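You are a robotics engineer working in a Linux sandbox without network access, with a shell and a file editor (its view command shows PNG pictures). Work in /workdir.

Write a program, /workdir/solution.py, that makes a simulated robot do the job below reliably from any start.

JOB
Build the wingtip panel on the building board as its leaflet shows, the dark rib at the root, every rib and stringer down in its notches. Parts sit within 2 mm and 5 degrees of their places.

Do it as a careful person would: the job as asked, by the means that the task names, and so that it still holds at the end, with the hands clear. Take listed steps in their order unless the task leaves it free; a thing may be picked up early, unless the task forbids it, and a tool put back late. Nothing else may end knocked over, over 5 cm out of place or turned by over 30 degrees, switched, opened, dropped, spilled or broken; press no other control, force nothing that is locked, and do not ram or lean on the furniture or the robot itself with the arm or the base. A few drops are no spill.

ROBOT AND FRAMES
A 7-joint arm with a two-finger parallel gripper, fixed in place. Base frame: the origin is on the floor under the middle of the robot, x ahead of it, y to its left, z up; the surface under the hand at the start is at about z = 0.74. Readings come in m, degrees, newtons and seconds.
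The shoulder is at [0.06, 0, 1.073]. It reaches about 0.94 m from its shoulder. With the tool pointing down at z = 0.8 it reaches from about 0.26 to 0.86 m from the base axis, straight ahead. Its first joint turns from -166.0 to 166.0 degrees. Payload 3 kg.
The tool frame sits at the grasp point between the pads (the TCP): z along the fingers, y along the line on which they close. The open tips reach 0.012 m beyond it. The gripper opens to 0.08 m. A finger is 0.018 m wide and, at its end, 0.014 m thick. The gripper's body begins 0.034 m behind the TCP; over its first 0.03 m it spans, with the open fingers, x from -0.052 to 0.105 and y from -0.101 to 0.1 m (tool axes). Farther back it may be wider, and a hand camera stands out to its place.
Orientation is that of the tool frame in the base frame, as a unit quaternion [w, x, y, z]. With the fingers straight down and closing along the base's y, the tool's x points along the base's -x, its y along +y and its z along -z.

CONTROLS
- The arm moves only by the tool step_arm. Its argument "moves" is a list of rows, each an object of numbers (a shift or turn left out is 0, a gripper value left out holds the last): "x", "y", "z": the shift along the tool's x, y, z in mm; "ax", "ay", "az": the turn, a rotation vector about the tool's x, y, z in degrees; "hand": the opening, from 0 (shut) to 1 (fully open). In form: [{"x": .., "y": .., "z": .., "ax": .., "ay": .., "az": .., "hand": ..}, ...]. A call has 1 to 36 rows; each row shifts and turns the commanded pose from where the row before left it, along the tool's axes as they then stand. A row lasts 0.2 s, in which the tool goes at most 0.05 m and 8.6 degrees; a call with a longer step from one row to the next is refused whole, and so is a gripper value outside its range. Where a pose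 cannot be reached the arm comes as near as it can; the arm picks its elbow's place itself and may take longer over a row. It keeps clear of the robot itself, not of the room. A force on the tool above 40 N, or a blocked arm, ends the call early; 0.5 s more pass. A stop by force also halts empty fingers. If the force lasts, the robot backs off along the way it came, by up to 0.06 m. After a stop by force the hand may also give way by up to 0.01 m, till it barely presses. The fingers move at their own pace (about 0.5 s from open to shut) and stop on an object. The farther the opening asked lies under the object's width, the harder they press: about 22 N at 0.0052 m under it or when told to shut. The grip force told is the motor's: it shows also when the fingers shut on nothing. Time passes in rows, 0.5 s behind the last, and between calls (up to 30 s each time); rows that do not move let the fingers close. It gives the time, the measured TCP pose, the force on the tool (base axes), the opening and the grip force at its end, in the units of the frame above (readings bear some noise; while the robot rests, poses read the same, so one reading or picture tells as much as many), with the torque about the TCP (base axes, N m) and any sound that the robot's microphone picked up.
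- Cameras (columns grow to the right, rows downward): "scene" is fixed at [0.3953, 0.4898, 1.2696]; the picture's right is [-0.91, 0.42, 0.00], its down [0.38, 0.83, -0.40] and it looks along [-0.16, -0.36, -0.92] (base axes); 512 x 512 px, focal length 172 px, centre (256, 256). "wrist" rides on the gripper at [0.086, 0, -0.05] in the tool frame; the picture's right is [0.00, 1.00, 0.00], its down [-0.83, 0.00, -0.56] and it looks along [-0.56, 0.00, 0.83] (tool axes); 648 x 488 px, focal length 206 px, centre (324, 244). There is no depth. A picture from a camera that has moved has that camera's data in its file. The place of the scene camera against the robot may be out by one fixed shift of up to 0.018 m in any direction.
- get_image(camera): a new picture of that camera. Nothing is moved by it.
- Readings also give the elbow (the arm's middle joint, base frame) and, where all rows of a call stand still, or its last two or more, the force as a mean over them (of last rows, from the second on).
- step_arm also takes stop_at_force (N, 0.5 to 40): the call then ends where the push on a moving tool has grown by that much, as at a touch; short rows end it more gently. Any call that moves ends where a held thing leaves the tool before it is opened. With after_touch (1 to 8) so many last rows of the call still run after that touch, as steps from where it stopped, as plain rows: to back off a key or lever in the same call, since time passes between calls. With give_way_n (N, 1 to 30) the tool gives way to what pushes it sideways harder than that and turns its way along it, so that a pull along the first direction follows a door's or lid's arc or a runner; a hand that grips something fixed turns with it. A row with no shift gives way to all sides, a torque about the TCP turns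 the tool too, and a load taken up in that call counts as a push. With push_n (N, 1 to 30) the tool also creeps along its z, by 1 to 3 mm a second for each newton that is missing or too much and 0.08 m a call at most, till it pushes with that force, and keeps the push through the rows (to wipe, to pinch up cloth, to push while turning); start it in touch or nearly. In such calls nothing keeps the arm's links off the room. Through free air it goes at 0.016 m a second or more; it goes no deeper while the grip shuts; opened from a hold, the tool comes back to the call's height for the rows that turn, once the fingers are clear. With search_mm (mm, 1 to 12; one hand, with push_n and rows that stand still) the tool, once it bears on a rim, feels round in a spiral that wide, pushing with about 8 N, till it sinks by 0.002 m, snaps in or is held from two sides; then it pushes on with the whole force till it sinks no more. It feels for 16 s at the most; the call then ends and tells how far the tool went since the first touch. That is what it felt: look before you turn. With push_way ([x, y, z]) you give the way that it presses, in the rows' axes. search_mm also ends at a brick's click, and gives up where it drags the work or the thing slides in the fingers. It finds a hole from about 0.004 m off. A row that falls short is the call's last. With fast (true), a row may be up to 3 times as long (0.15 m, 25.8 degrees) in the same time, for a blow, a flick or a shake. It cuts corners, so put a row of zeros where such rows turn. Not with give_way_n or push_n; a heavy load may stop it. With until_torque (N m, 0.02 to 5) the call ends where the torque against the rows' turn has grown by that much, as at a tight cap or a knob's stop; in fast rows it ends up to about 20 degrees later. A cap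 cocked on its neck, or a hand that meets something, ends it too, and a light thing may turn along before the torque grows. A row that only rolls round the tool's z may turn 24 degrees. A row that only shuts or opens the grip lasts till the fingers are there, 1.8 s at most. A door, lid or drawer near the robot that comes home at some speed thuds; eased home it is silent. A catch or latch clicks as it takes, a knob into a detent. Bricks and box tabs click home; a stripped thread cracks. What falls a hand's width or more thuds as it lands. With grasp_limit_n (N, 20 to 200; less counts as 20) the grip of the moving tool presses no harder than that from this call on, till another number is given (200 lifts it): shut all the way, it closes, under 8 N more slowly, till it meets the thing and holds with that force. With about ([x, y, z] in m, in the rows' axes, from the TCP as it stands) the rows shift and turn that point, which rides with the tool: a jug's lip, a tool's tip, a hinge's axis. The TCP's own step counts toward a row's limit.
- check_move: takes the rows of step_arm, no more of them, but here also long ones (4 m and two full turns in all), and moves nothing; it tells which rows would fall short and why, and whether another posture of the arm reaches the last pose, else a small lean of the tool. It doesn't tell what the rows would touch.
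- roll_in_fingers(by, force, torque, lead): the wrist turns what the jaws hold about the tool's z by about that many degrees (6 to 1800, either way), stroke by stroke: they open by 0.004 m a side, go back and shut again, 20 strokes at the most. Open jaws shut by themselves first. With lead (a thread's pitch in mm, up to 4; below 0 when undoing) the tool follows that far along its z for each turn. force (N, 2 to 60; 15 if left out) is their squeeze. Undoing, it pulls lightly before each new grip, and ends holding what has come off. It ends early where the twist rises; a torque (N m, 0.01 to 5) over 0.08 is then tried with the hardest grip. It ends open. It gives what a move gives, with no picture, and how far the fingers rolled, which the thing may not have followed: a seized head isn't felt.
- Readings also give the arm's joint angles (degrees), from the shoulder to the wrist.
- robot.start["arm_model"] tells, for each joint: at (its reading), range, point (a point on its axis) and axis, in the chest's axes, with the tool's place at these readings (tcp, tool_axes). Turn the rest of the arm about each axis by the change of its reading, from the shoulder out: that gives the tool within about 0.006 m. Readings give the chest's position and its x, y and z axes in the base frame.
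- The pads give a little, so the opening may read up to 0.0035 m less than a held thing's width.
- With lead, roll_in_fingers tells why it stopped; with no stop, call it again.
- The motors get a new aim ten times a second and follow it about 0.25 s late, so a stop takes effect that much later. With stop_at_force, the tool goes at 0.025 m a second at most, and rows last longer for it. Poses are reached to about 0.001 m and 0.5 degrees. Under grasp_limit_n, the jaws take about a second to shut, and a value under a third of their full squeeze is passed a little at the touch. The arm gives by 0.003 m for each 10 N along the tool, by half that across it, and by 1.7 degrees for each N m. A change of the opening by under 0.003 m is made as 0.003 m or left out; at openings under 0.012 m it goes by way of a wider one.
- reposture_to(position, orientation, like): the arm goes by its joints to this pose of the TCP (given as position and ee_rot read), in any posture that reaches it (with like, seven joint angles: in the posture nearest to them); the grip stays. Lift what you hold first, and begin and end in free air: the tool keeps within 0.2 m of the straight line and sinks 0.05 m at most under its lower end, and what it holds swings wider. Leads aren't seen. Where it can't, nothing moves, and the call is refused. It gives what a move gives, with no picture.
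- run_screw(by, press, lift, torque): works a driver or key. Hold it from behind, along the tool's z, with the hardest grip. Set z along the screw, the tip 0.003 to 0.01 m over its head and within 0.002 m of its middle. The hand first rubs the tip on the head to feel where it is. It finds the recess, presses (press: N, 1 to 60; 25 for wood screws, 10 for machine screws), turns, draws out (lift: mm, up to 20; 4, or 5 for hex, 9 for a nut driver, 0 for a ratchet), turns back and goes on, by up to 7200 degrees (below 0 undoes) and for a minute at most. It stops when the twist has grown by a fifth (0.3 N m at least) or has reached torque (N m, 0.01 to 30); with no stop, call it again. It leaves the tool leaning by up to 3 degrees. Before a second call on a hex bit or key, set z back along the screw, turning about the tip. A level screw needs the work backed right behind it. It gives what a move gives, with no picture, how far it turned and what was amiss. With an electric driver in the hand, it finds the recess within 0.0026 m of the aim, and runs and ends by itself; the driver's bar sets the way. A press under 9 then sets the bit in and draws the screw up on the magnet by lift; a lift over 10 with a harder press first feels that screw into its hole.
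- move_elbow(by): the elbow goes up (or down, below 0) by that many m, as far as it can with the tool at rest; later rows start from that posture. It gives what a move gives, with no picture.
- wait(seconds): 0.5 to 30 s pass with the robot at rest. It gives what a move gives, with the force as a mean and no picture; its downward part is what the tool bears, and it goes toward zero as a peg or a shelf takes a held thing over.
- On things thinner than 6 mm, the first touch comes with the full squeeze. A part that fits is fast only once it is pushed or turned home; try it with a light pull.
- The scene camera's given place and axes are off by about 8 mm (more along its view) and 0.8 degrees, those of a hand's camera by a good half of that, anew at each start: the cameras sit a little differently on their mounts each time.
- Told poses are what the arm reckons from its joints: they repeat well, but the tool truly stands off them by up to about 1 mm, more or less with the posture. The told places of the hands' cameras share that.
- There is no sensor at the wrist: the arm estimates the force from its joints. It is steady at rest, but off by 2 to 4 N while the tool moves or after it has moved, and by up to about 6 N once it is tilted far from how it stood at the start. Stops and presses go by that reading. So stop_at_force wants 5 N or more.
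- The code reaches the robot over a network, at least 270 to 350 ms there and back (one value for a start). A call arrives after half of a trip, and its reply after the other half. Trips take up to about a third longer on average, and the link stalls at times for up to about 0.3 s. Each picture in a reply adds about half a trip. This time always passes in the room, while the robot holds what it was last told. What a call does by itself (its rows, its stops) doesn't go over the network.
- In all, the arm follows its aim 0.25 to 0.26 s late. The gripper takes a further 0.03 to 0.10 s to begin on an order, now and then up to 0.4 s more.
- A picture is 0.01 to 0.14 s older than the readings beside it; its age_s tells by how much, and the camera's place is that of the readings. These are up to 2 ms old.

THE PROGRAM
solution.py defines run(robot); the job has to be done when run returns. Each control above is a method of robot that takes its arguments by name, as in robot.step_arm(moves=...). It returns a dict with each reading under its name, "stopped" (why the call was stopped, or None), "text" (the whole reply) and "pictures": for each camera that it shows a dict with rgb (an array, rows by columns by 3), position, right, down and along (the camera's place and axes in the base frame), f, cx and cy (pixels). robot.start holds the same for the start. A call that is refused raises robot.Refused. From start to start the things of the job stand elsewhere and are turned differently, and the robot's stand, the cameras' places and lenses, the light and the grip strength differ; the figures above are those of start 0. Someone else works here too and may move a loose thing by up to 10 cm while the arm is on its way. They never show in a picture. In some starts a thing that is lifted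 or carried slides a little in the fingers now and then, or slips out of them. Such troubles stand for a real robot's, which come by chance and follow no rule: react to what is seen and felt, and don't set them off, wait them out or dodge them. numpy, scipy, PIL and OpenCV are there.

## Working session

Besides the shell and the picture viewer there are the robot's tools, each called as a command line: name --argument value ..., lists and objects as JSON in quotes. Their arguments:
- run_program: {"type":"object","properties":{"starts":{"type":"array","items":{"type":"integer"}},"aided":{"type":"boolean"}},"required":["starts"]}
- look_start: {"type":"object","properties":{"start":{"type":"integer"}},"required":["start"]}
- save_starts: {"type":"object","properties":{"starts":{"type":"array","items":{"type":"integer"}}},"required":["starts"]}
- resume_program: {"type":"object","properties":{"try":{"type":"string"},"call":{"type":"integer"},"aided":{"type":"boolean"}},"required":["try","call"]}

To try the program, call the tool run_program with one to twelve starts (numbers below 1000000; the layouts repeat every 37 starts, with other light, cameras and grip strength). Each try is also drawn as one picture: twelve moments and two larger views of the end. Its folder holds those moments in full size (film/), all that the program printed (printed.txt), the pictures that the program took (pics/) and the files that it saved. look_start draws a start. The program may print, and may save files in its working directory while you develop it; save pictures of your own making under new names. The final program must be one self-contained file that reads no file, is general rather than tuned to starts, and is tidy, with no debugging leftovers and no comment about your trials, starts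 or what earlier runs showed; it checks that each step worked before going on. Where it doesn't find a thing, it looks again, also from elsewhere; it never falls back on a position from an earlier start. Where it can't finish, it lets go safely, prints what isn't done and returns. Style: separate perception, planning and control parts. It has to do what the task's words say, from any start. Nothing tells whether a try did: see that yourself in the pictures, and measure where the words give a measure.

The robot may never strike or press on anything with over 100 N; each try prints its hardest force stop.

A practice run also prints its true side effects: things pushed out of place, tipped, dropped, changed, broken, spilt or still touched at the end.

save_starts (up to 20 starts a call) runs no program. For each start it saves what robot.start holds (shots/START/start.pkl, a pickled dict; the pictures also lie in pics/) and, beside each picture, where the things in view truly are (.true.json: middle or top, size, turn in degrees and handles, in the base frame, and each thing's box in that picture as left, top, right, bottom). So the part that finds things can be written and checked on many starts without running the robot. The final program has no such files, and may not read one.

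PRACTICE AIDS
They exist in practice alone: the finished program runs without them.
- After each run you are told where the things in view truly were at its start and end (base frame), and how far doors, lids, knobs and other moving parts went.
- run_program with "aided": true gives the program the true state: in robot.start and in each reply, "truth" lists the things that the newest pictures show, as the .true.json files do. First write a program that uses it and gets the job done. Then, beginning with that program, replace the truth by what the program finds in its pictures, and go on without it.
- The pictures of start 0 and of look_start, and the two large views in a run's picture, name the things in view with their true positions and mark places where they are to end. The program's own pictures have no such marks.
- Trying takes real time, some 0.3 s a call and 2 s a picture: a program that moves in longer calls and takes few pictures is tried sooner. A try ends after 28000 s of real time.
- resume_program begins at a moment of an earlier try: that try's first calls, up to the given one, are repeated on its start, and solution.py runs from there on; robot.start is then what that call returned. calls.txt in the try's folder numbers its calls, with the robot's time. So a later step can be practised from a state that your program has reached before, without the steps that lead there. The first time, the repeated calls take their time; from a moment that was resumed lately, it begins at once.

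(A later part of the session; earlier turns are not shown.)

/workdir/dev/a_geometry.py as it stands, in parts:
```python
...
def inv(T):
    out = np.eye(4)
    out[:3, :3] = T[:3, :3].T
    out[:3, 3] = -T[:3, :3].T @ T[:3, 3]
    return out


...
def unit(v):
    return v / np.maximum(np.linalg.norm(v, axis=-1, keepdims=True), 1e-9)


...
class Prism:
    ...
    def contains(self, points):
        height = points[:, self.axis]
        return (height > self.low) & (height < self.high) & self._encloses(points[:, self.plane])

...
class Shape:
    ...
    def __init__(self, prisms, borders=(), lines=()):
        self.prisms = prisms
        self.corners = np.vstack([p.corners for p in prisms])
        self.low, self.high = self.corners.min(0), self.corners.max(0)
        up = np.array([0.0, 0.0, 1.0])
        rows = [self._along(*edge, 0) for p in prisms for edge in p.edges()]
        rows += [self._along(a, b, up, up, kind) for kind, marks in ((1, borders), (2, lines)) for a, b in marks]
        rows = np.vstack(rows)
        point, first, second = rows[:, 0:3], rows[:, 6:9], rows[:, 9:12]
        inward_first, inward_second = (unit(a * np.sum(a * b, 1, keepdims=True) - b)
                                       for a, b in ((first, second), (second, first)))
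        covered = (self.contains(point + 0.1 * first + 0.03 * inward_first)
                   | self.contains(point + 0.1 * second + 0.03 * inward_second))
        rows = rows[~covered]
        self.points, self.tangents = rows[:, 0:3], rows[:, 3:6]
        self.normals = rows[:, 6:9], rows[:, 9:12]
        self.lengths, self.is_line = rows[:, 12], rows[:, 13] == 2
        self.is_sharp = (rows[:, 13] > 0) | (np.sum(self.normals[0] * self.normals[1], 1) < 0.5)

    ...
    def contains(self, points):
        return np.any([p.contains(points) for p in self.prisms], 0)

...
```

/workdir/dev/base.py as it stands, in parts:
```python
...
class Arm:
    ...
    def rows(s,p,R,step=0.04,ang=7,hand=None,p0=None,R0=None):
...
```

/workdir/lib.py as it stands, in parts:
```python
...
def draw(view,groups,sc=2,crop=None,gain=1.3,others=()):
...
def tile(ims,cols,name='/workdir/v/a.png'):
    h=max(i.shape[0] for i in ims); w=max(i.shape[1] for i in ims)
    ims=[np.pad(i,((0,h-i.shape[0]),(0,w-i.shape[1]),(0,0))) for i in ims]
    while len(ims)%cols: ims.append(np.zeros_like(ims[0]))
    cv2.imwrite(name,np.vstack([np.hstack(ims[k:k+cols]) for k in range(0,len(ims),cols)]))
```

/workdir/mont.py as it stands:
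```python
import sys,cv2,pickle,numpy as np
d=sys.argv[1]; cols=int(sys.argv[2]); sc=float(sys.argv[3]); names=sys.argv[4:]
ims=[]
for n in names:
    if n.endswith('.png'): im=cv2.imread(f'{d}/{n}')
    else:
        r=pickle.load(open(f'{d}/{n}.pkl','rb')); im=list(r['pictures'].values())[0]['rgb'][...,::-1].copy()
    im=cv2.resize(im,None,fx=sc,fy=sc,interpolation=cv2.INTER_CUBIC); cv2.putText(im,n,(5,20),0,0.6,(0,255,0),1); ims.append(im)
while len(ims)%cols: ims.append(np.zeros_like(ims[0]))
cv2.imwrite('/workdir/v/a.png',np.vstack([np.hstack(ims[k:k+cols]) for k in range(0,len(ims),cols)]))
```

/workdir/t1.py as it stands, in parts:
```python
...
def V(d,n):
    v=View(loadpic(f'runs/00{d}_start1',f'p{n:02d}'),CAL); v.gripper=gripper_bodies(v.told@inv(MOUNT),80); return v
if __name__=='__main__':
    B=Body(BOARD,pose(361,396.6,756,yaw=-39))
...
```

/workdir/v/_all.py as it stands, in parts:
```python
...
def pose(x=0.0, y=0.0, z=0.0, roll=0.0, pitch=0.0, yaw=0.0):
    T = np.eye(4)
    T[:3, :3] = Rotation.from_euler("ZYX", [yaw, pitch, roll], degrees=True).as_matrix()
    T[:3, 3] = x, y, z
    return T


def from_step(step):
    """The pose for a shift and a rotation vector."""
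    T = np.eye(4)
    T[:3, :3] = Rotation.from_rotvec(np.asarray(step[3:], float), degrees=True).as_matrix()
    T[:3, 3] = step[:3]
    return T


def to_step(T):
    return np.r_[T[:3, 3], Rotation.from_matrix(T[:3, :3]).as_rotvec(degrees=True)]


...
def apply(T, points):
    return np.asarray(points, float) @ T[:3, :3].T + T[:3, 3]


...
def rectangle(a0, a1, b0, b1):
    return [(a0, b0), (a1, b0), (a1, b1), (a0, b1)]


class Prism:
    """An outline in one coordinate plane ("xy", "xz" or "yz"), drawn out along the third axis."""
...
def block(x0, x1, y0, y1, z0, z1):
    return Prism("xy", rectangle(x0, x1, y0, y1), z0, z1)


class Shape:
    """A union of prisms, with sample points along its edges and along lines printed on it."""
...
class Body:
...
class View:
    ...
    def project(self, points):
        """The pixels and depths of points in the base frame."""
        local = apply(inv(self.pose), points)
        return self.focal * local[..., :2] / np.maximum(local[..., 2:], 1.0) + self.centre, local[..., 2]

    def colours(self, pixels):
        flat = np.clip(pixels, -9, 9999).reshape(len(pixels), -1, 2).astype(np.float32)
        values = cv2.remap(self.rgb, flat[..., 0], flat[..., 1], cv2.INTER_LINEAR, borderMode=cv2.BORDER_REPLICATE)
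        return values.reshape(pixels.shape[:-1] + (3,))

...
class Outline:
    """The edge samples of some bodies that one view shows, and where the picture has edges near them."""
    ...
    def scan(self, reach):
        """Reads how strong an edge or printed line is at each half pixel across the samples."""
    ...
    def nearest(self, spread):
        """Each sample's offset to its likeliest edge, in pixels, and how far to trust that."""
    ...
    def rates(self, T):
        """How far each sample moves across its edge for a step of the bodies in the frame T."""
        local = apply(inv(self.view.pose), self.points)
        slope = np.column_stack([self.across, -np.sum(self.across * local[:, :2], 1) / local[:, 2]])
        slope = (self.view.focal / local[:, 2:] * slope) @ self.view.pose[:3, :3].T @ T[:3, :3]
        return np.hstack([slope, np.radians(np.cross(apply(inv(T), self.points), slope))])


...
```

View /workdir/v/a.png

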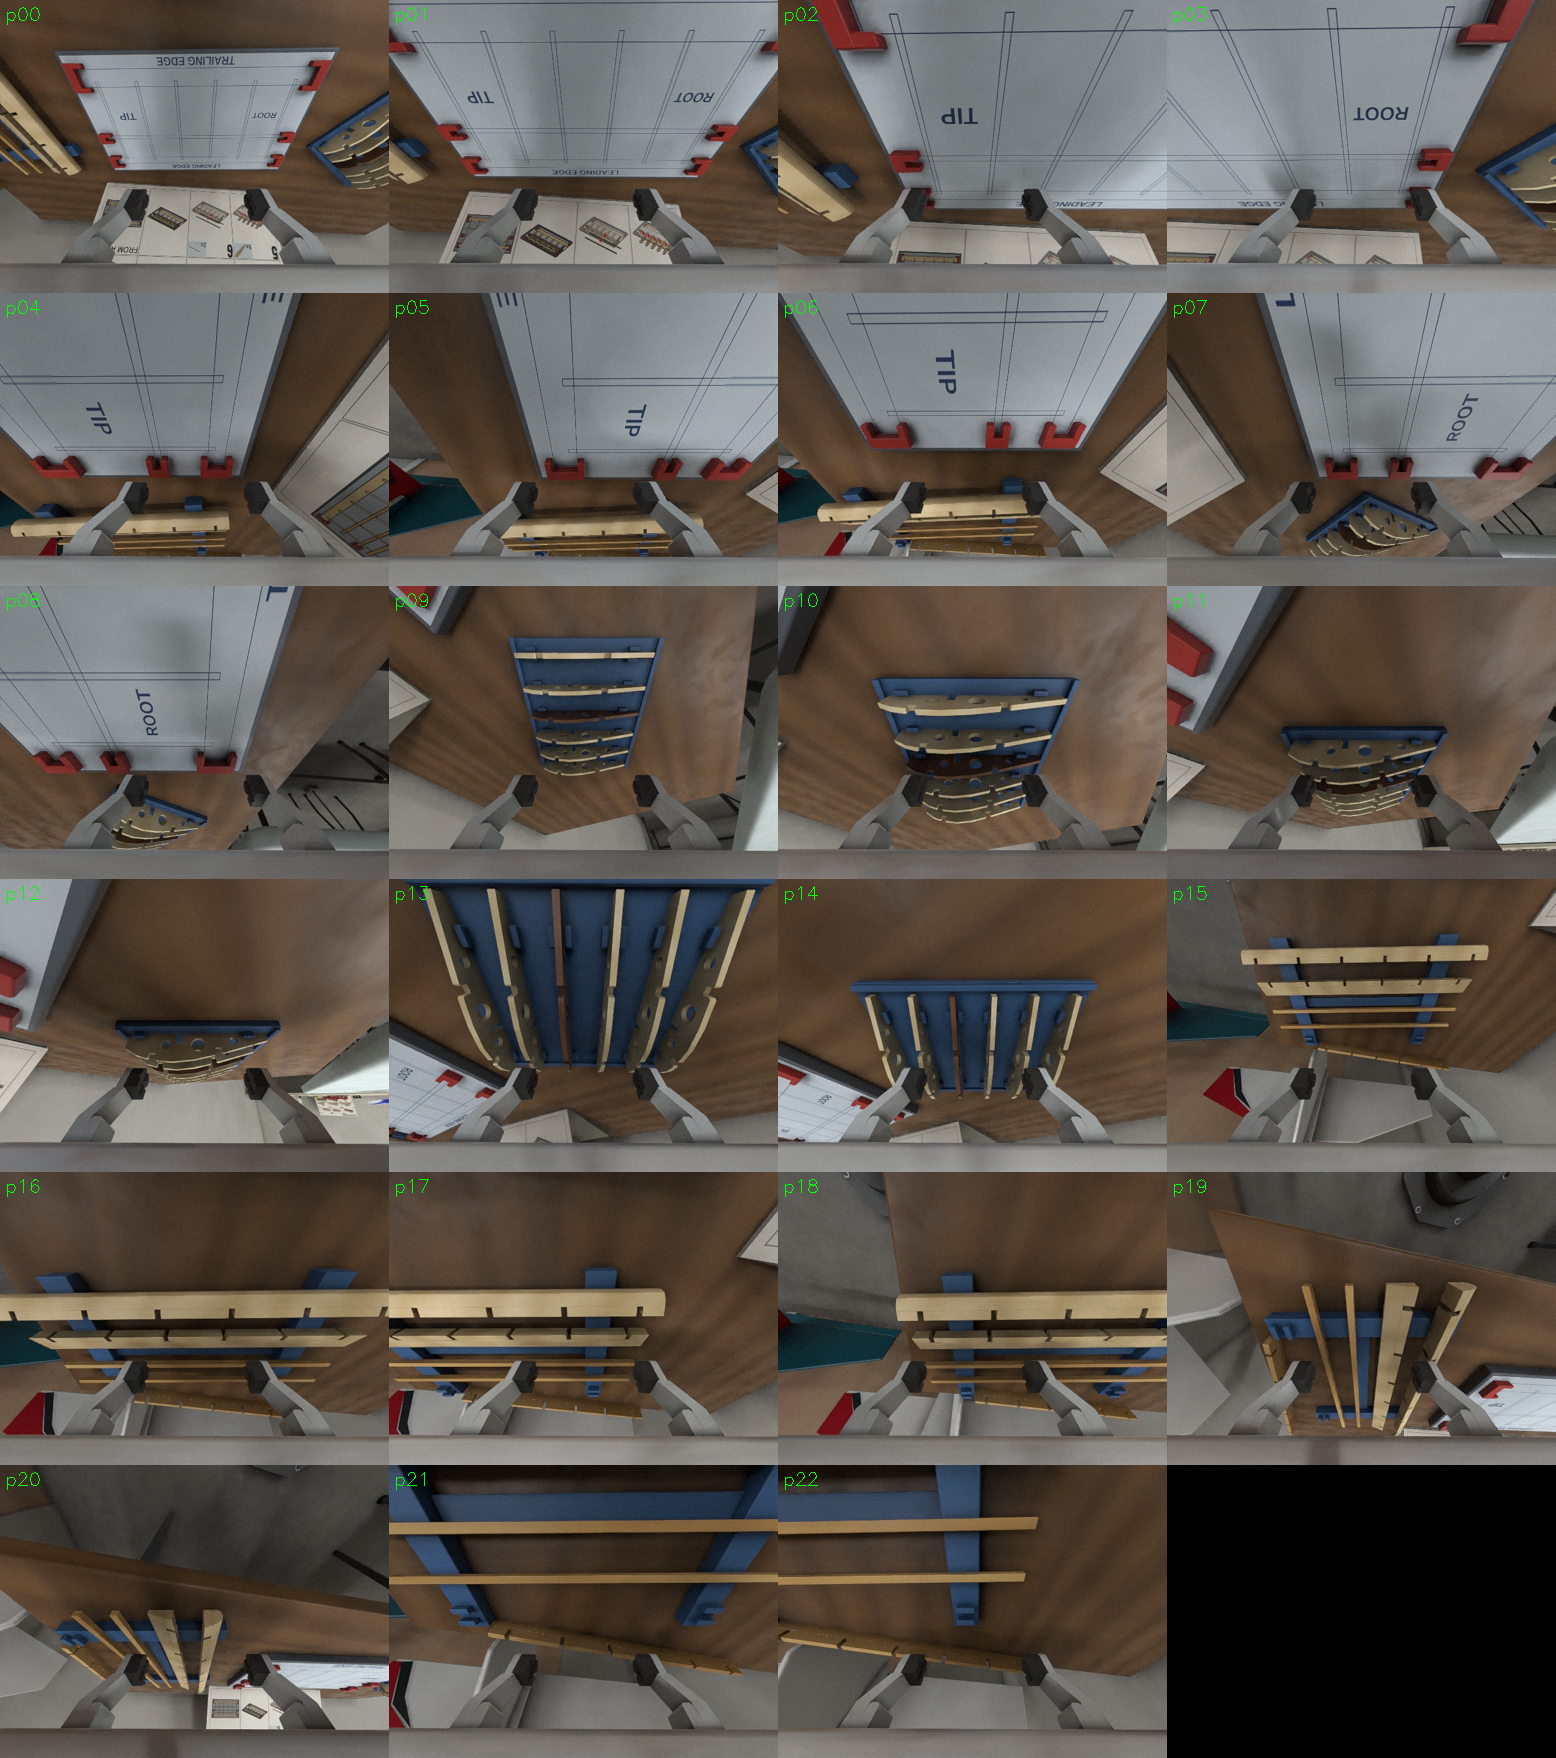

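```bash
cd /workdir && cat > shp.py <<'E'
from t1 import *
def shapefit(make,par,items,iters=6,prior=1.5,free=(5,5,5,2,2,2),vfree=(0.5,0.5,0.5,0.1,0.1,0.1),spreads=(3,2,1.5,1,1,1,1,1),verbose=True):
    """items: list of (poses(list; each own pose), views). Each view gets own small correction."""
    names=list(par); p0=np.array([par[k] for k in names],float); p=p0.copy()
    poses=[[T.copy() for T in it[0]] for it in items]
    base={id(v):v.pose.copy() for it in items for v in it[1]}
    for it in range(iters):
        sh=make(**dict(zip(names,p))); tree=cKDTree(sh.points); D=[]
        for k in range(len(p)):
            q=p.copy(); q[k]+=1e-4; s2=make(**dict(zip(names,q)))
            if len(s2.points)!=len(sh.points):
                d=(s2.points[cKDTree(s2.points).query(sh.points)[1]]-sh.points)/1e-4; d[np.linalg.norm(d,axis=1)>5]=0
            else: d=(s2.points-sh.points)/1e-4
            D.append(d)
        D=np.array(D)
        nb=sum(len(x) for x in poses); nv=sum(len(x[1]) for x in items); n=len(p)+6*nb+6*nv
        H=np.zeros((n,n)); g=np.zeros(n); ib=len(p); iv=len(p)+6*nb; sup=[]
        H[range(len(p)),range(len(p))]+=1/prior**2; g[:len(p)]-=(p-p0)/prior**2
        for (P,views,*oth),Ts in zip(items,poses):
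            bodies=[Body(sh,T) for T in Ts]
            for j in range(len(Ts)):
                H[range(ib+6*j,ib+6*j+6),range(ib+6*j,ib+6*j+6)]+=1/np.square(free)
                g[ib+6*j:ib+6*j+6]-=to_step(inv(P[j])@Ts[j])/np.square(free)
            for v in views:
                H[range(iv,iv+6),range(iv,iv+6)]+=1/np.square(vfree); g[iv:iv+6]-=to_step(inv(base[id(v)])@v.pose)/np.square(vfree)
                for j,b in enumerate(bodies):
                    o=Outline(v,[b],[x for x in bodies if x is not b]+list(oth[0] if oth else []))
                    if len(o)<4: continue
                    sp=spreads[it]; o.scan(int(2*sp+1)); off,tr=o.nearest(sp)
                    w=o.weights*tr/(1+(off/(0.8*sp))**2)**2/0.8**2
                    R=o.rates(b.pose); idx=tree.query(apply(inv(b.pose),o.points))[1]
                    J=np.hstack([np.einsum('kij,ij->ik',D[:,idx],R[:,:3]),R,-o.rates(v.pose)])
                    cols=np.r_[:len(p),ib+6*j:ib+6*j+6,iv:iv+6]
                    H[np.ix_(cols,cols)]+=J.T@(J*w[:,None]); g[cols]+=J.T@(w*off)
                    sup.append(((o.weights*(tr>.25)*np.exp(-.5*(off/.7)**2)).sum(),o.weights.sum()))
                iv+=6
            ib+=6*len(Ts)
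        d=np.linalg.solve(H,g); p+=d[:len(p)]; ib=len(p); iv=len(p)+6*nb
        for (P,views,*oth),Ts in zip(items,poses):
            for j in range(len(Ts)): Ts[j]=Ts[j]@from_step(d[ib:ib+6]); ib+=6
            for v in views: v.pose=v.pose@from_step(d[iv:iv+6]); iv+=6
        sup=np.sum(sup,0); print('it',it,'support',sup[0]/sup[1])
    sd=np.sqrt(np.diag(np.linalg.inv(H)))[:len(p)]
    for k,a,b,s in zip(names,p0,p,sd): print(f'{k:8s}{a:8.2f} ->{b:8.2f} +-{s:.2f}')
    for (P,views,*oth),Ts in zip(items,poses):
        for a,T in zip(P,Ts): print('pose',to_step(inv(a)@T))
        if verbose:
            for v in views: print('  view',to_step(inv(base[id(v)])@v.pose))
    return make(**dict(zip(names,p))),poses
E
cat > t2.py <<'E'
from t1 import *
B=pose(361,396.6,756,yaw=-39)
def rectv(v,T,xr,yr,res,z=0):
    a=np.arange(xr[0],xr[1],res); b=np.arange(yr[1],yr[0],-res)
    X=np.stack(np.broadcast_arrays(a[None],b[:,None],z),-1)
    px,_=v.project(apply(T,X)); im=np.clip(v.colours(px)[...,::-1]*1.3,0,255).astype(np.uint8).copy()
    for g in np.arange(np.ceil(xr[0]/10)*10,xr[1],10):
        x=int((g-xr[0])/res); cv2.putText(im,f'{g:.0f}',(x-8,12),0,0.3,(0,255,0))
        for h in np.arange(np.ceil(yr[0]/10)*10,yr[1],10): cv2.circle(im,(x,int((yr[1]-h)/res)),1,(0,255,0),-1)
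    for h in np.arange(np.ceil(yr[0]/10)*10,yr[1],10): cv2.putText(im,f'{h:.0f}',(2,int((yr[1]-h)/res)+3),0,0.3,(0,255,0))
    return im
if __name__=='__main__':
    tile([rectv(V(5,0),B,(-200,200),(-125,125),0.3)],1)
E
python3 t2.py
```

```text
(no output)
```

View /workdir/v/a.png

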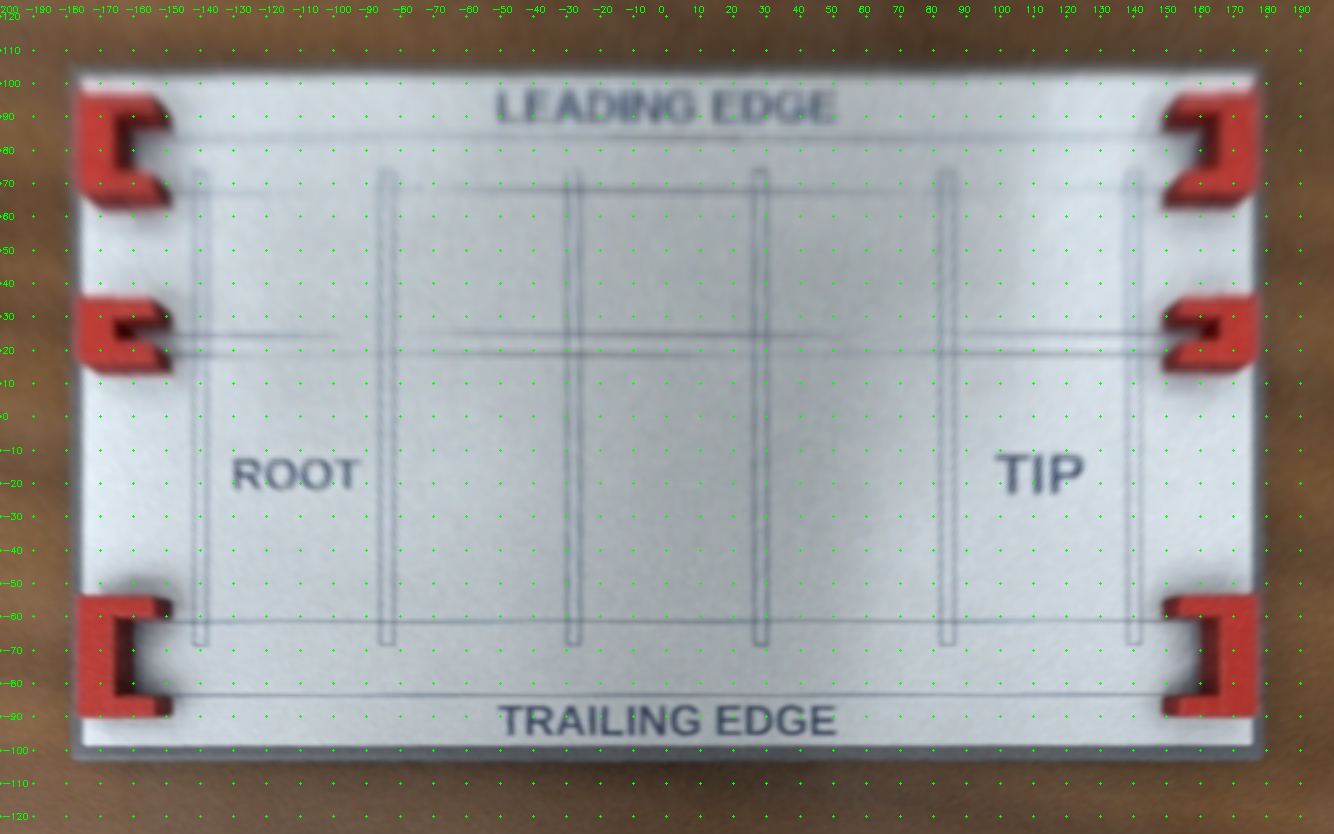

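```bash
cd /workdir && cat > t3.py <<'E'
from shp import *
def mk(px,py,bx,by,bt,h,x0,x1,x2,g,o,te,sp,le,ry0,ry1,rw):
    prisms, lines = [block(-bx, bx, -by, by, -bt, 0)], []
    for middle, width,pm in ((te,22,-75),(sp,6,19),(le,16,73)):
        gap, out = width / 2 + g, width / 2 + o
        bracket = [(x0, gap), (x0, out), (x2, out), (x2, -out),(x0, -out), (x0, -gap), (x1, -gap), (x1, gap)]
        prisms += [Prism("xy", [(end * x, middle + y) for x, y in bracket], 0, h) for end in (-1, 1)]
        lines += [((-145, y, 0), (145, y, 0)) for y in (pm - width / 2, pm + width / 2)]
    lines += [((x + side, ry0, 0), (x + side, ry1, 0)) for x in STATIONS for side in (-rw, rw)]
    lines += [((x-2, y, 0), (x+2, y, 0)) for x in STATIONS for y in (ry0, ry1)]
    paper = [(x, y, 0) for x, y in rectangle(-px, px, -py, py)]
    return Shape(prisms, borders=list(zip(paper, paper[1:] + paper[:1])), lines=lines)
par=dict(px=176.1,py=101.1,bx=180.1,by=105.1,bt=16.1,h=9.1,x0=147.3,x1=158.5,x2=169.5,g=0.4,o=6.4,te=-75,sp=19,le=73,ry0=-71.3,ry1=71.3,rw=2)
B=pose(361,396.6,756,yaw=-39)@pose(y=2.5)
views=[V(5,i) for i in range(9)]+[V(6,i) for i in range(9)]
sh,P=shapefit(mk,par,[([B],views)],free=(.3,.3,.3,.05,.05,.05),spreads=(1.5,1.5,1,1,1,1))
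tile([draw(views[k],[Body(sh,P[0][0])],1.5) for k in (6,12,14,16)],2)
E
python3 t3.py
```

```text
it 0 support 0.6763546989169127
it 1 support 0.821437371744671
it 2 support 0.8360392228338694
it 3 support 0.8376824817530285
it 4 support 0.8383042125931447
it 5 support 0.8383956096840368
px        176.10 ->  175.13 +-0.03
py        101.10 ->  101.05 +-0.03
bx        180.10 ->  179.03 +-0.03
by        105.10 ->  105.14 +-0.03
bt         16.10 ->   16.10 +-1.50
h           9.10 ->    8.33 +-0.03
x0        147.30 ->  147.43 +-0.03
x1        158.50 ->  158.47 +-0.04
x2        169.50 ->  169.54 +-0.03
g           0.40 ->    0.53 +-0.03
o           6.40 ->    6.33 +-0.02
te        -75.00 ->  -75.02 +-0.03
sp         19.00 ->   18.82 +-0.03
le         73.00 ->   72.69 +-0.04
ry0       -71.30 ->  -70.99 +-0.03
ry1        71.30 ->   70.98 +-0.06
rw          2.00 ->    1.99 +-0.00
pose [-0.    0.04  0.17  0.01 -0.04  0.02]
  view [ 0.1  -0.15 -0.02 -0.04 -0.03  0.01]
  view [ 0.15 -0.03 -0.01 -0.04 -0.01 -0.02]
  view [-0.14 -0.09 -0.16 -0.06 -0.07 -0.03]
  view [-0.05 -0.03  0.21 -0.03  0.    0.01]
  view [-0.01 -0.18 -0.24 -0.07 -0.03 -0.04]
  view [ 0.01 -0.21  0.08 -0.03 -0.07 -0.03]
  view [ 0.07 -0.19 -0.   -0.09 -0.07 -0.04]
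  view [-0.05 -0.07 -0.26 -0.08 -0.04 -0.01]
  view [-0.14 -0.39 -0.12 -0.12 -0.01 -0.03]
  view [ 0.19  0.01 -0.06  0.04 -0.03 -0.01]
  view [-0.18  0.05  0.02 -0.    0.    0.03]
  view [ 0.1  -0.07 -0.23 -0.11 -0.04 -0.03]
  view [ 0.04 -0.29  0.18  0.13  0.01  0.02]
  view [-0.13  0.06  0.32  0.11 -0.04 -0.01]
  view [ 0.02  0.02  0.29  0.08 -0.08 -0.06]
  view [ 0.08 -0.01 -0.26 -0.07 -0.07 -0.04]
  view [ 0.2   0.08 -0.03 -0.02 -0.04 -0.01]
  view [-0.09 -0.11 -0.24 -0.02  0.05  0.01]
```

View /workdir/v/a.png

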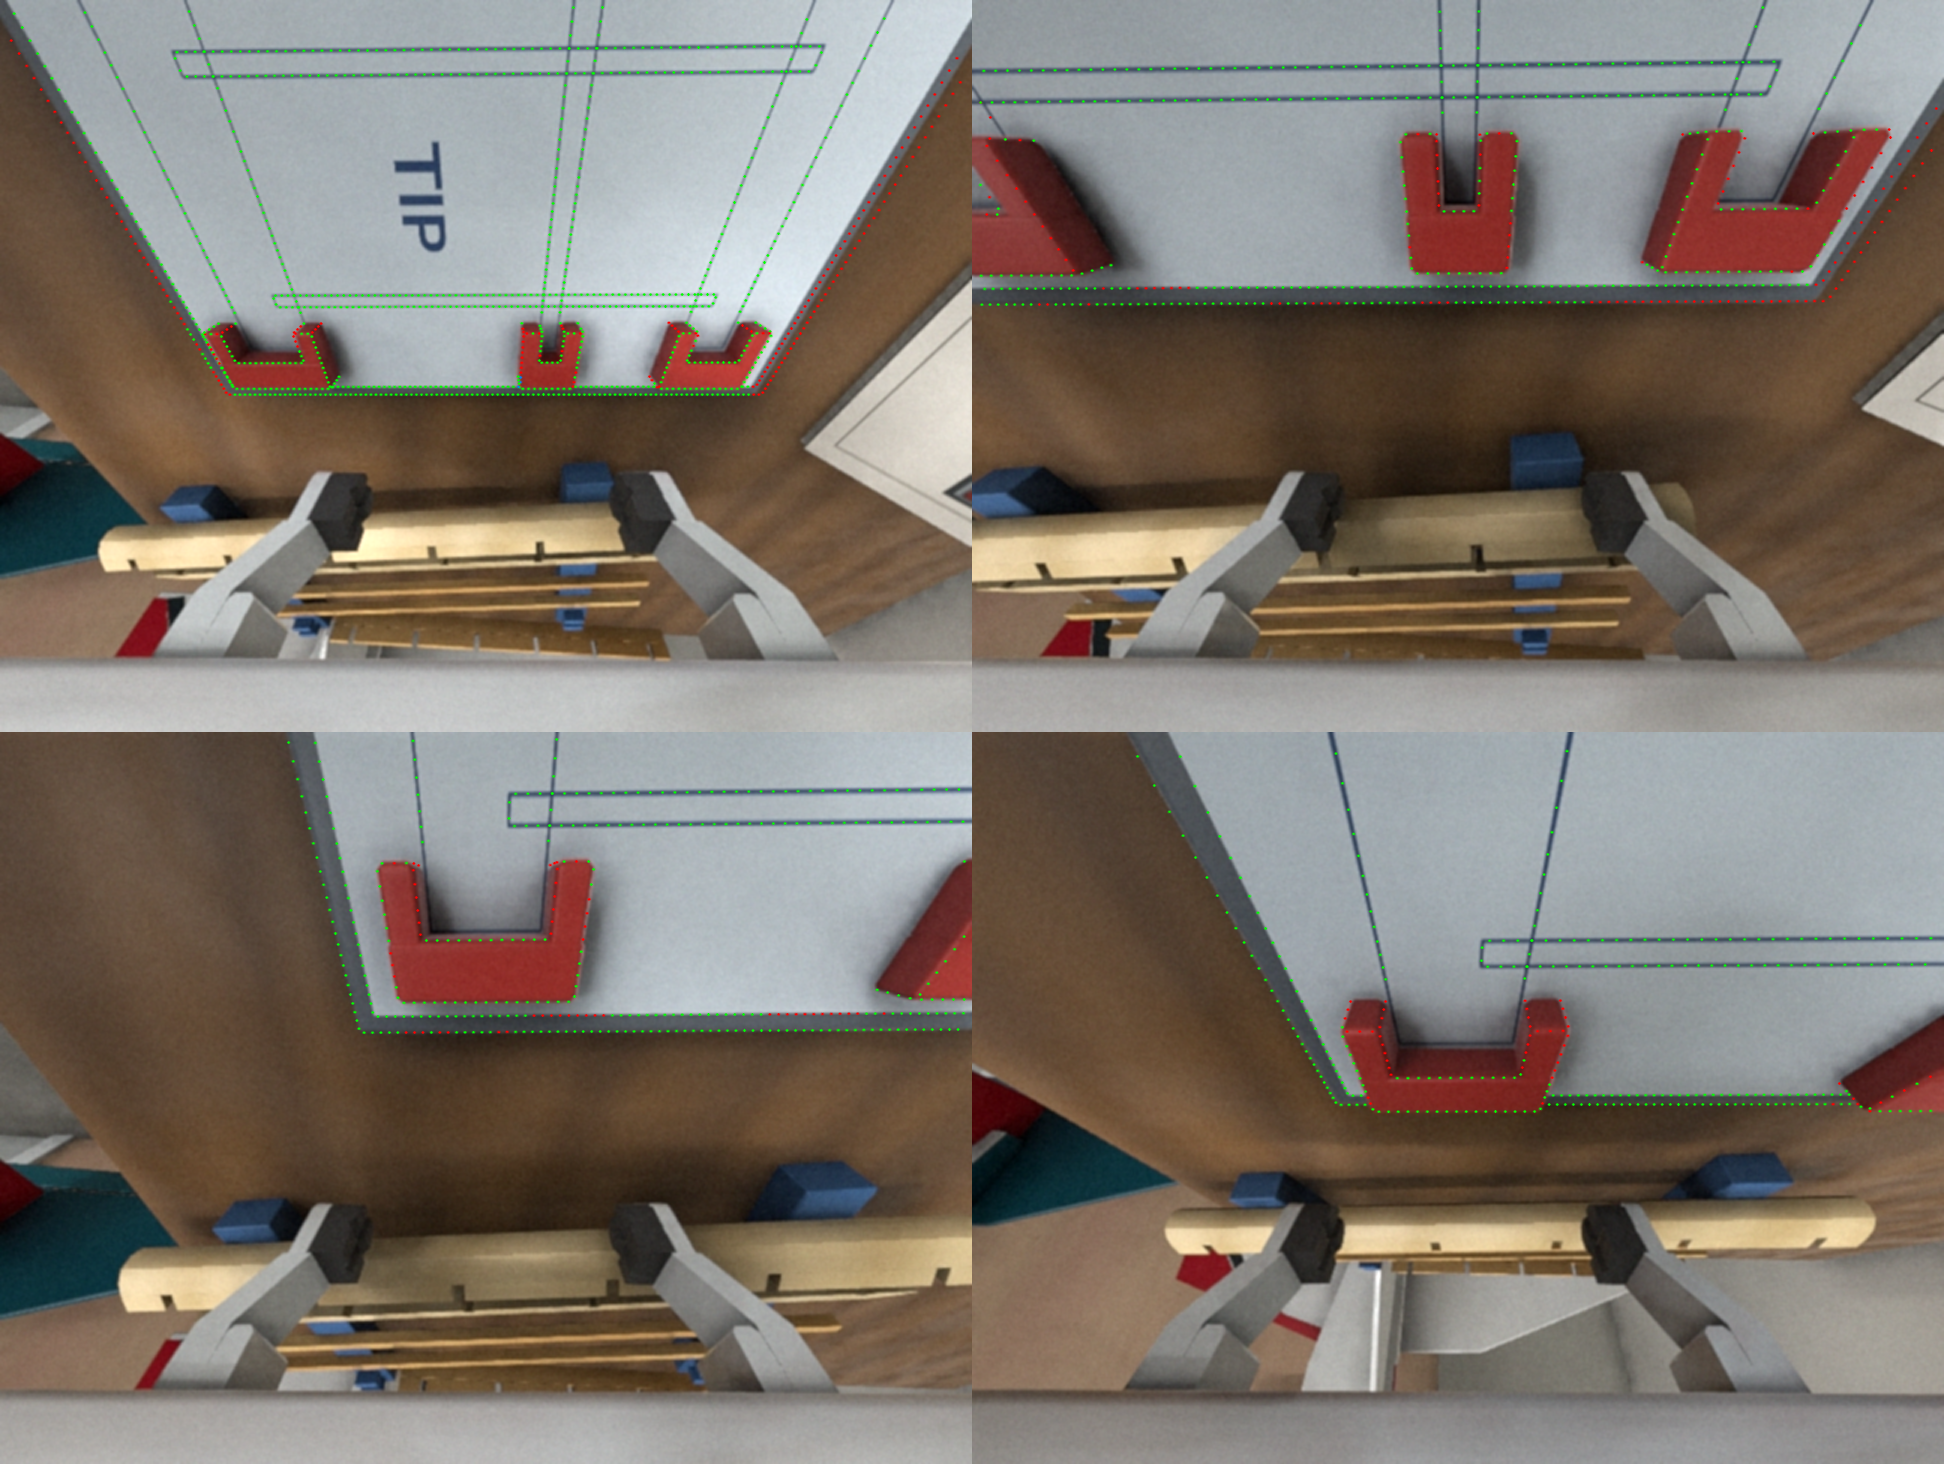

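```bash
cd /workdir && cat > t3.py <<'E'
from shp import *
def mk(px,py0,py1,bx,by0,by1,h,x0,x1,x2,g,o,te,sp,le,ry0,ry1,t0,t1,s1,l0,l1,bz):
    prisms, lines = [block(-bx, bx, by0, by1, -16, bz)], []
    for middle, width in ((te,22),(sp,6),(le,16)):
        gap, out = width / 2 + g, width / 2 + o
        bracket = [(x0, gap), (x0, out), (x2, out), (x2, -out),(x0, -out), (x0, -gap), (x1, -gap), (x1, gap)]
        prisms += [Prism("xy", [(end * x, middle + y) for x, y in bracket], 0, h) for end in (-1, 1)]
    lines += [((-145, y, 0), (145, y, 0)) for y in (t0,t1,16,s1,l0,l1)]
    lines += [((x + side, ry0, 0), (x + side, ry1, 0)) for x in STATIONS for side in (-2, 2)]
    lines += [((x-2, y, 0), (x+2, y, 0)) for x in STATIONS for y in (ry0, ry1)]
    paper = [(x, y, 0) for x, y in rectangle(-px, px, py0, py1)]
    return Shape(prisms, borders=list(zip(paper, paper[1:] + paper[:1])), lines=lines)
par=dict(px=175.1,py0=-101.1,py1=100.1,bx=179.1,by0=-105.1,by1=104.1,h=8.6,x0=147.3,x1=158.5,x2=169.5,g=0.4,o=6.4,te=-75,sp=19,le=73,ry0=-71.1,ry1=71.1,t0=-86,t1=-64,s1=22,l0=65,l1=81,bz=-0.2)
B=pose(361,396.6,756,yaw=-39)@pose(y=2.5)
views=[V(5,i) for i in range(9)]+[V(6,i) for i in range(9)]
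sh,P=shapefit(mk,par,[([B],views)],free=(.3,.3,.3,.05,.05,.05),spreads=(1.5,1.5,1,1,1,1),verbose=False)
E
python3 t3.py; python3 mont.py runs/006_start1 3 1 p09 p10 p11 p12 p13 p14 p15 p16 p17 p20 p21 p22
```

```text
it 0 support 0.7446534684612318
it 1 support 0.8776246697353075
it 2 support 0.8919649553317672
it 3 support 0.8939270048706018
it 4 support 0.8964117110368552
it 5 support 0.8964586218874616
px        175.10 ->  175.18 +-0.02
py0      -101.10 -> -101.17 +-0.03
py1       100.10 ->   99.15 +-0.05
bx        179.10 ->  179.84 +-0.04
by0      -105.10 -> -105.81 +-0.04
by1       104.10 ->  103.84 +-0.05
h           8.60 ->    8.17 +-0.02
x0        147.30 ->  147.85 +-0.02
x1        158.50 ->  158.49 +-0.03
x2        169.50 ->  169.72 +-0.03
g           0.40 ->    0.46 +-0.02
o           6.40 ->    6.29 +-0.02
te        -75.00 ->  -75.14 +-0.03
sp         19.00 ->   18.94 +-0.03
le         73.00 ->   73.03 +-0.04
ry0       -71.10 ->  -71.04 +-0.04
ry1        71.10 ->   71.02 +-0.07
t0        -86.00 ->  -86.12 +-0.02
t1        -64.00 ->  -64.03 +-0.02
s1         22.00 ->   21.99 +-0.02
l0         65.00 ->   65.06 +-0.03
l1         81.00 ->   80.95 +-0.03
bz         -0.20 ->   -0.99 +-0.04
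pose [-0.02  0.06  0.12  0.03 -0.03  0.03]
```

View /workdir/v/a.png

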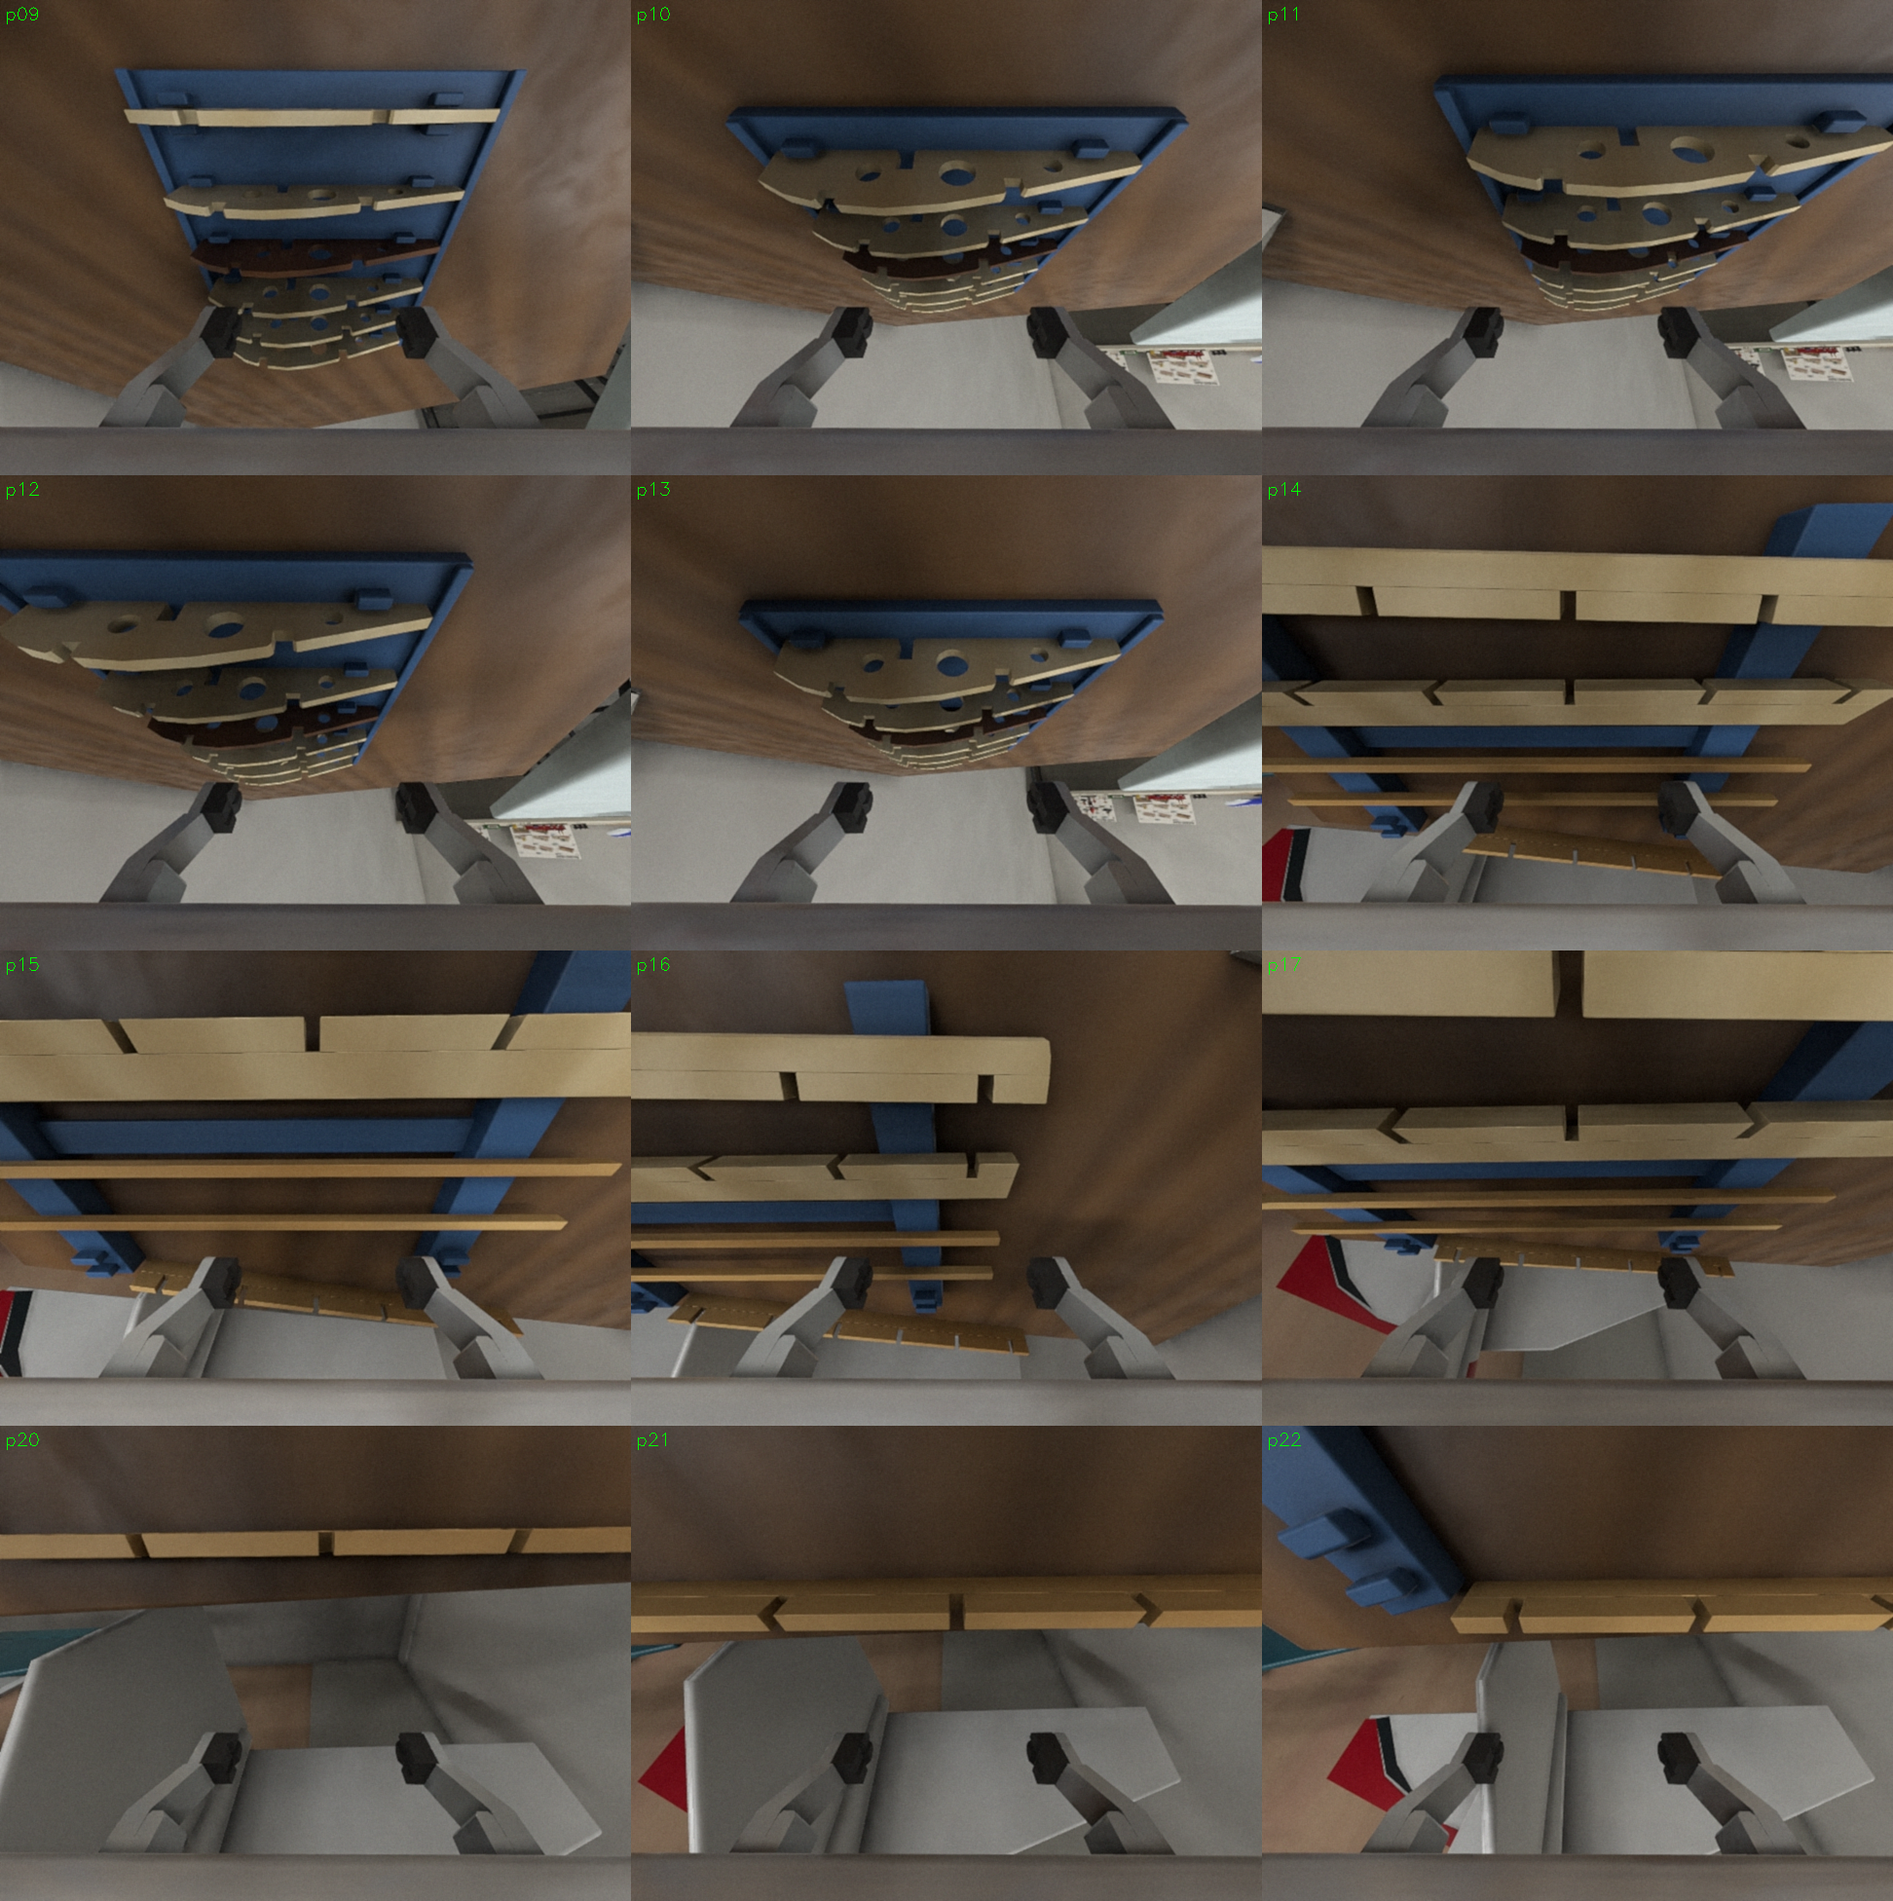

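```bash
cd /workdir && python3 - <<'E'
import re
s=open('dev/a_geometry.py').read()
old=s[s.index("        inward_first, inward_second"):s.index("        rows = rows[~covered]")]
new='''        inward_first, inward_second = (unit(a * np.sum(a * b, 1, keepdims=True) - b)
                                       for a, b in ((first, second), (second, first)))
        covered = (self.contains(point + 0.02 * first + 0.2 * inward_first)
                   | self.contains(point + 0.02 * second + 0.2 * inward_second))
'''
s=s.replace(old,new); open('dev/a_geometry.py','w').write(s)
E
cat > t4.py <<'E'
from shp import *
import sys
def mkrib(t,x0,x1,z0,z1,a0,a1,az,at0,at1,m1,m2,m3,b0,b1,bz,bt0,bt1,n1,n2,s0,s1,sz,h1x,h1z,h1r,h2x,h2z,h2r,h3x,h3z,h3r):
    outline=[(x0,0),(x0,z0),(a0,at0),(a0,az),(a1,az),(a1,at1),(2,m1),(15,m2),(28,m3),(b0,bt0),(b0,bz),(b1,bz),(b1,bt1),(57,n1),(65,n2),(x1,z1),(x1,0),(s1,0),(s1,sz),(s0,sz),(s0,0)]
    turn = np.radians(np.arange(0, 360, 30))
    holes = [np.column_stack([x + r * np.cos(turn), z + r * np.sin(turn)]) for x, z, r in ((h1x,h1z,h1r), (h2x,h2z,h2r), (h3x,h3z,h3r))]
    return Shape([Prism("xz", outline, -t/2, t/2, holes)])
par=dict(t=4.05,x0=-71.4,x1=71.4,z0=8.6,z1=16.3,a0=-24.2,a1=-17.8,az=16,at0=21.2,at1=23.1,m1=28,m2=29.5,m3=29.7,b0=40.5,b1=46.9,bz=21.9,bt0=28.7,bt1=26.8,n1=24,n2=20.3,s0=15.7,s1=22.3,sz=11.1,h1x=-37,h1z=9.3,h1r=3.7,h2x=-1.4,h2z=13,h2r=6.8,h3x=31.7,h3z=12.8,h3r=4.7)
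H=pose(119.5,656,740,yaw=14)
P=[H@pose(x=-1.2,y=y,z=8) for y in RACK_SLOTS]
views=[V(5,i) for i in range(9,15)]+[V(6,i) for i in range(9,14)]
f=fit(views,[Body(RIB,p) for p in P],[5,5,2,1,1,2],search=[((1,5),(4,2)),((0,),(4,))]); M=f.pose@inv(P[0]); P=[M@p for p in P]
clips=Shape([block(x-7,x+7,y+s*3.6-1.5,y+s*3.6+1.5,8,15) for x in (-55,55) for y in RACK_SLOTS for s in (-1,1)])
sh,Q=shapefit(mkrib,par,[(P,views,[Body(clips,M@H@pose(x=-1.2))])],free=(.5,.5,.2,1,.2,.5),verbose=False)
tile([draw(views[k],[Body(sh,q) for q in Q[0]],2,(70,30,570,330)) for k in (4,6,7,8)],2)
print([to_step(inv(H)@q) for q in Q[0]])
E
python3 t4.py
```

```text
it 0 support 0.706448688606536
it 1 support 0.8229622721513957
it 2 support 0.8386191692907778
it 3 support 0.8421803033005237
it 4 support 0.8426422025468148
it 5 support 0.8429690955770102
t           4.05 ->    4.34 +-0.02
x0        -71.40 ->  -71.60 +-0.20
x1         71.40 ->   71.28 +-0.20
z0          8.60 ->    8.39 +-0.06
z1         16.30 ->   16.66 +-0.12
a0        -24.20 ->  -24.57 +-0.19
a1        -17.80 ->  -17.73 +-0.19
az         16.00 ->   15.85 +-0.06
at0        21.20 ->   21.44 +-0.05
at1        23.10 ->   23.08 +-0.06
m1         28.00 ->   27.59 +-0.07
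m2         29.50 ->   29.18 +-0.06
m3         29.70 ->   29.82 +-0.07
b0         40.50 ->   40.35 +-0.19
b1         46.90 ->   47.08 +-0.20
bz         21.90 ->   21.90 +-0.08
bt0        28.70 ->   28.17 +-0.08
bt1        26.80 ->   27.00 +-0.09
n1         24.00 ->   24.65 +-0.11
n2         20.30 ->   20.50 +-0.15
s0         15.70 ->   15.63 +-0.19
s1         22.30 ->   22.06 +-0.19
sz         11.10 ->   11.23 +-0.10
h1x       -37.00 ->  -37.02 +-0.19
h1z         9.30 ->    8.76 +-0.06
h1r         3.70 ->    4.07 +-0.04
h2x        -1.40 ->   -1.14 +-0.18
h2z        13.00 ->   12.84 +-0.04
h2r         6.80 ->    7.06 +-0.02
h3x        31.70 ->   31.81 +-0.19
h3z        12.80 ->   12.83 +-0.07
h3r         4.70 ->    5.06 +-0.04
pose [ 0.07  0.05 -0.06  0.16 -0.03  0.02]
pose [ 0.04 -0.01 -0.04  0.13 -0.03  0.02]
pose [-0.01  0.12 -0.13  0.41  0.02  0.06]
pose [-0.06  0.07 -0.02  0.29  0.06  0.06]
pose [0.02 0.02 0.09 0.25 0.05 0.05]
pose [ 0.01 -0.09  0.22  0.31 -0.01 -0.02]
[array([ -1.21, -84.38,   8.23,   0.05,   0.01,  -0.37]), array([ -1.01, -50.44,   8.18,   0.02,   0.  ,  -0.37]), array([ -0.83, -16.31,   8.03,   0.3 ,   0.06,  -0.33]), array([-0.64, 17.64,  8.07,  0.18,  0.09, -0.33]), array([-0.34, 51.58,  8.11,  0.14,  0.08, -0.34]), array([-0.12, 85.47,  8.18,  0.2 ,  0.02, -0.41])]
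```

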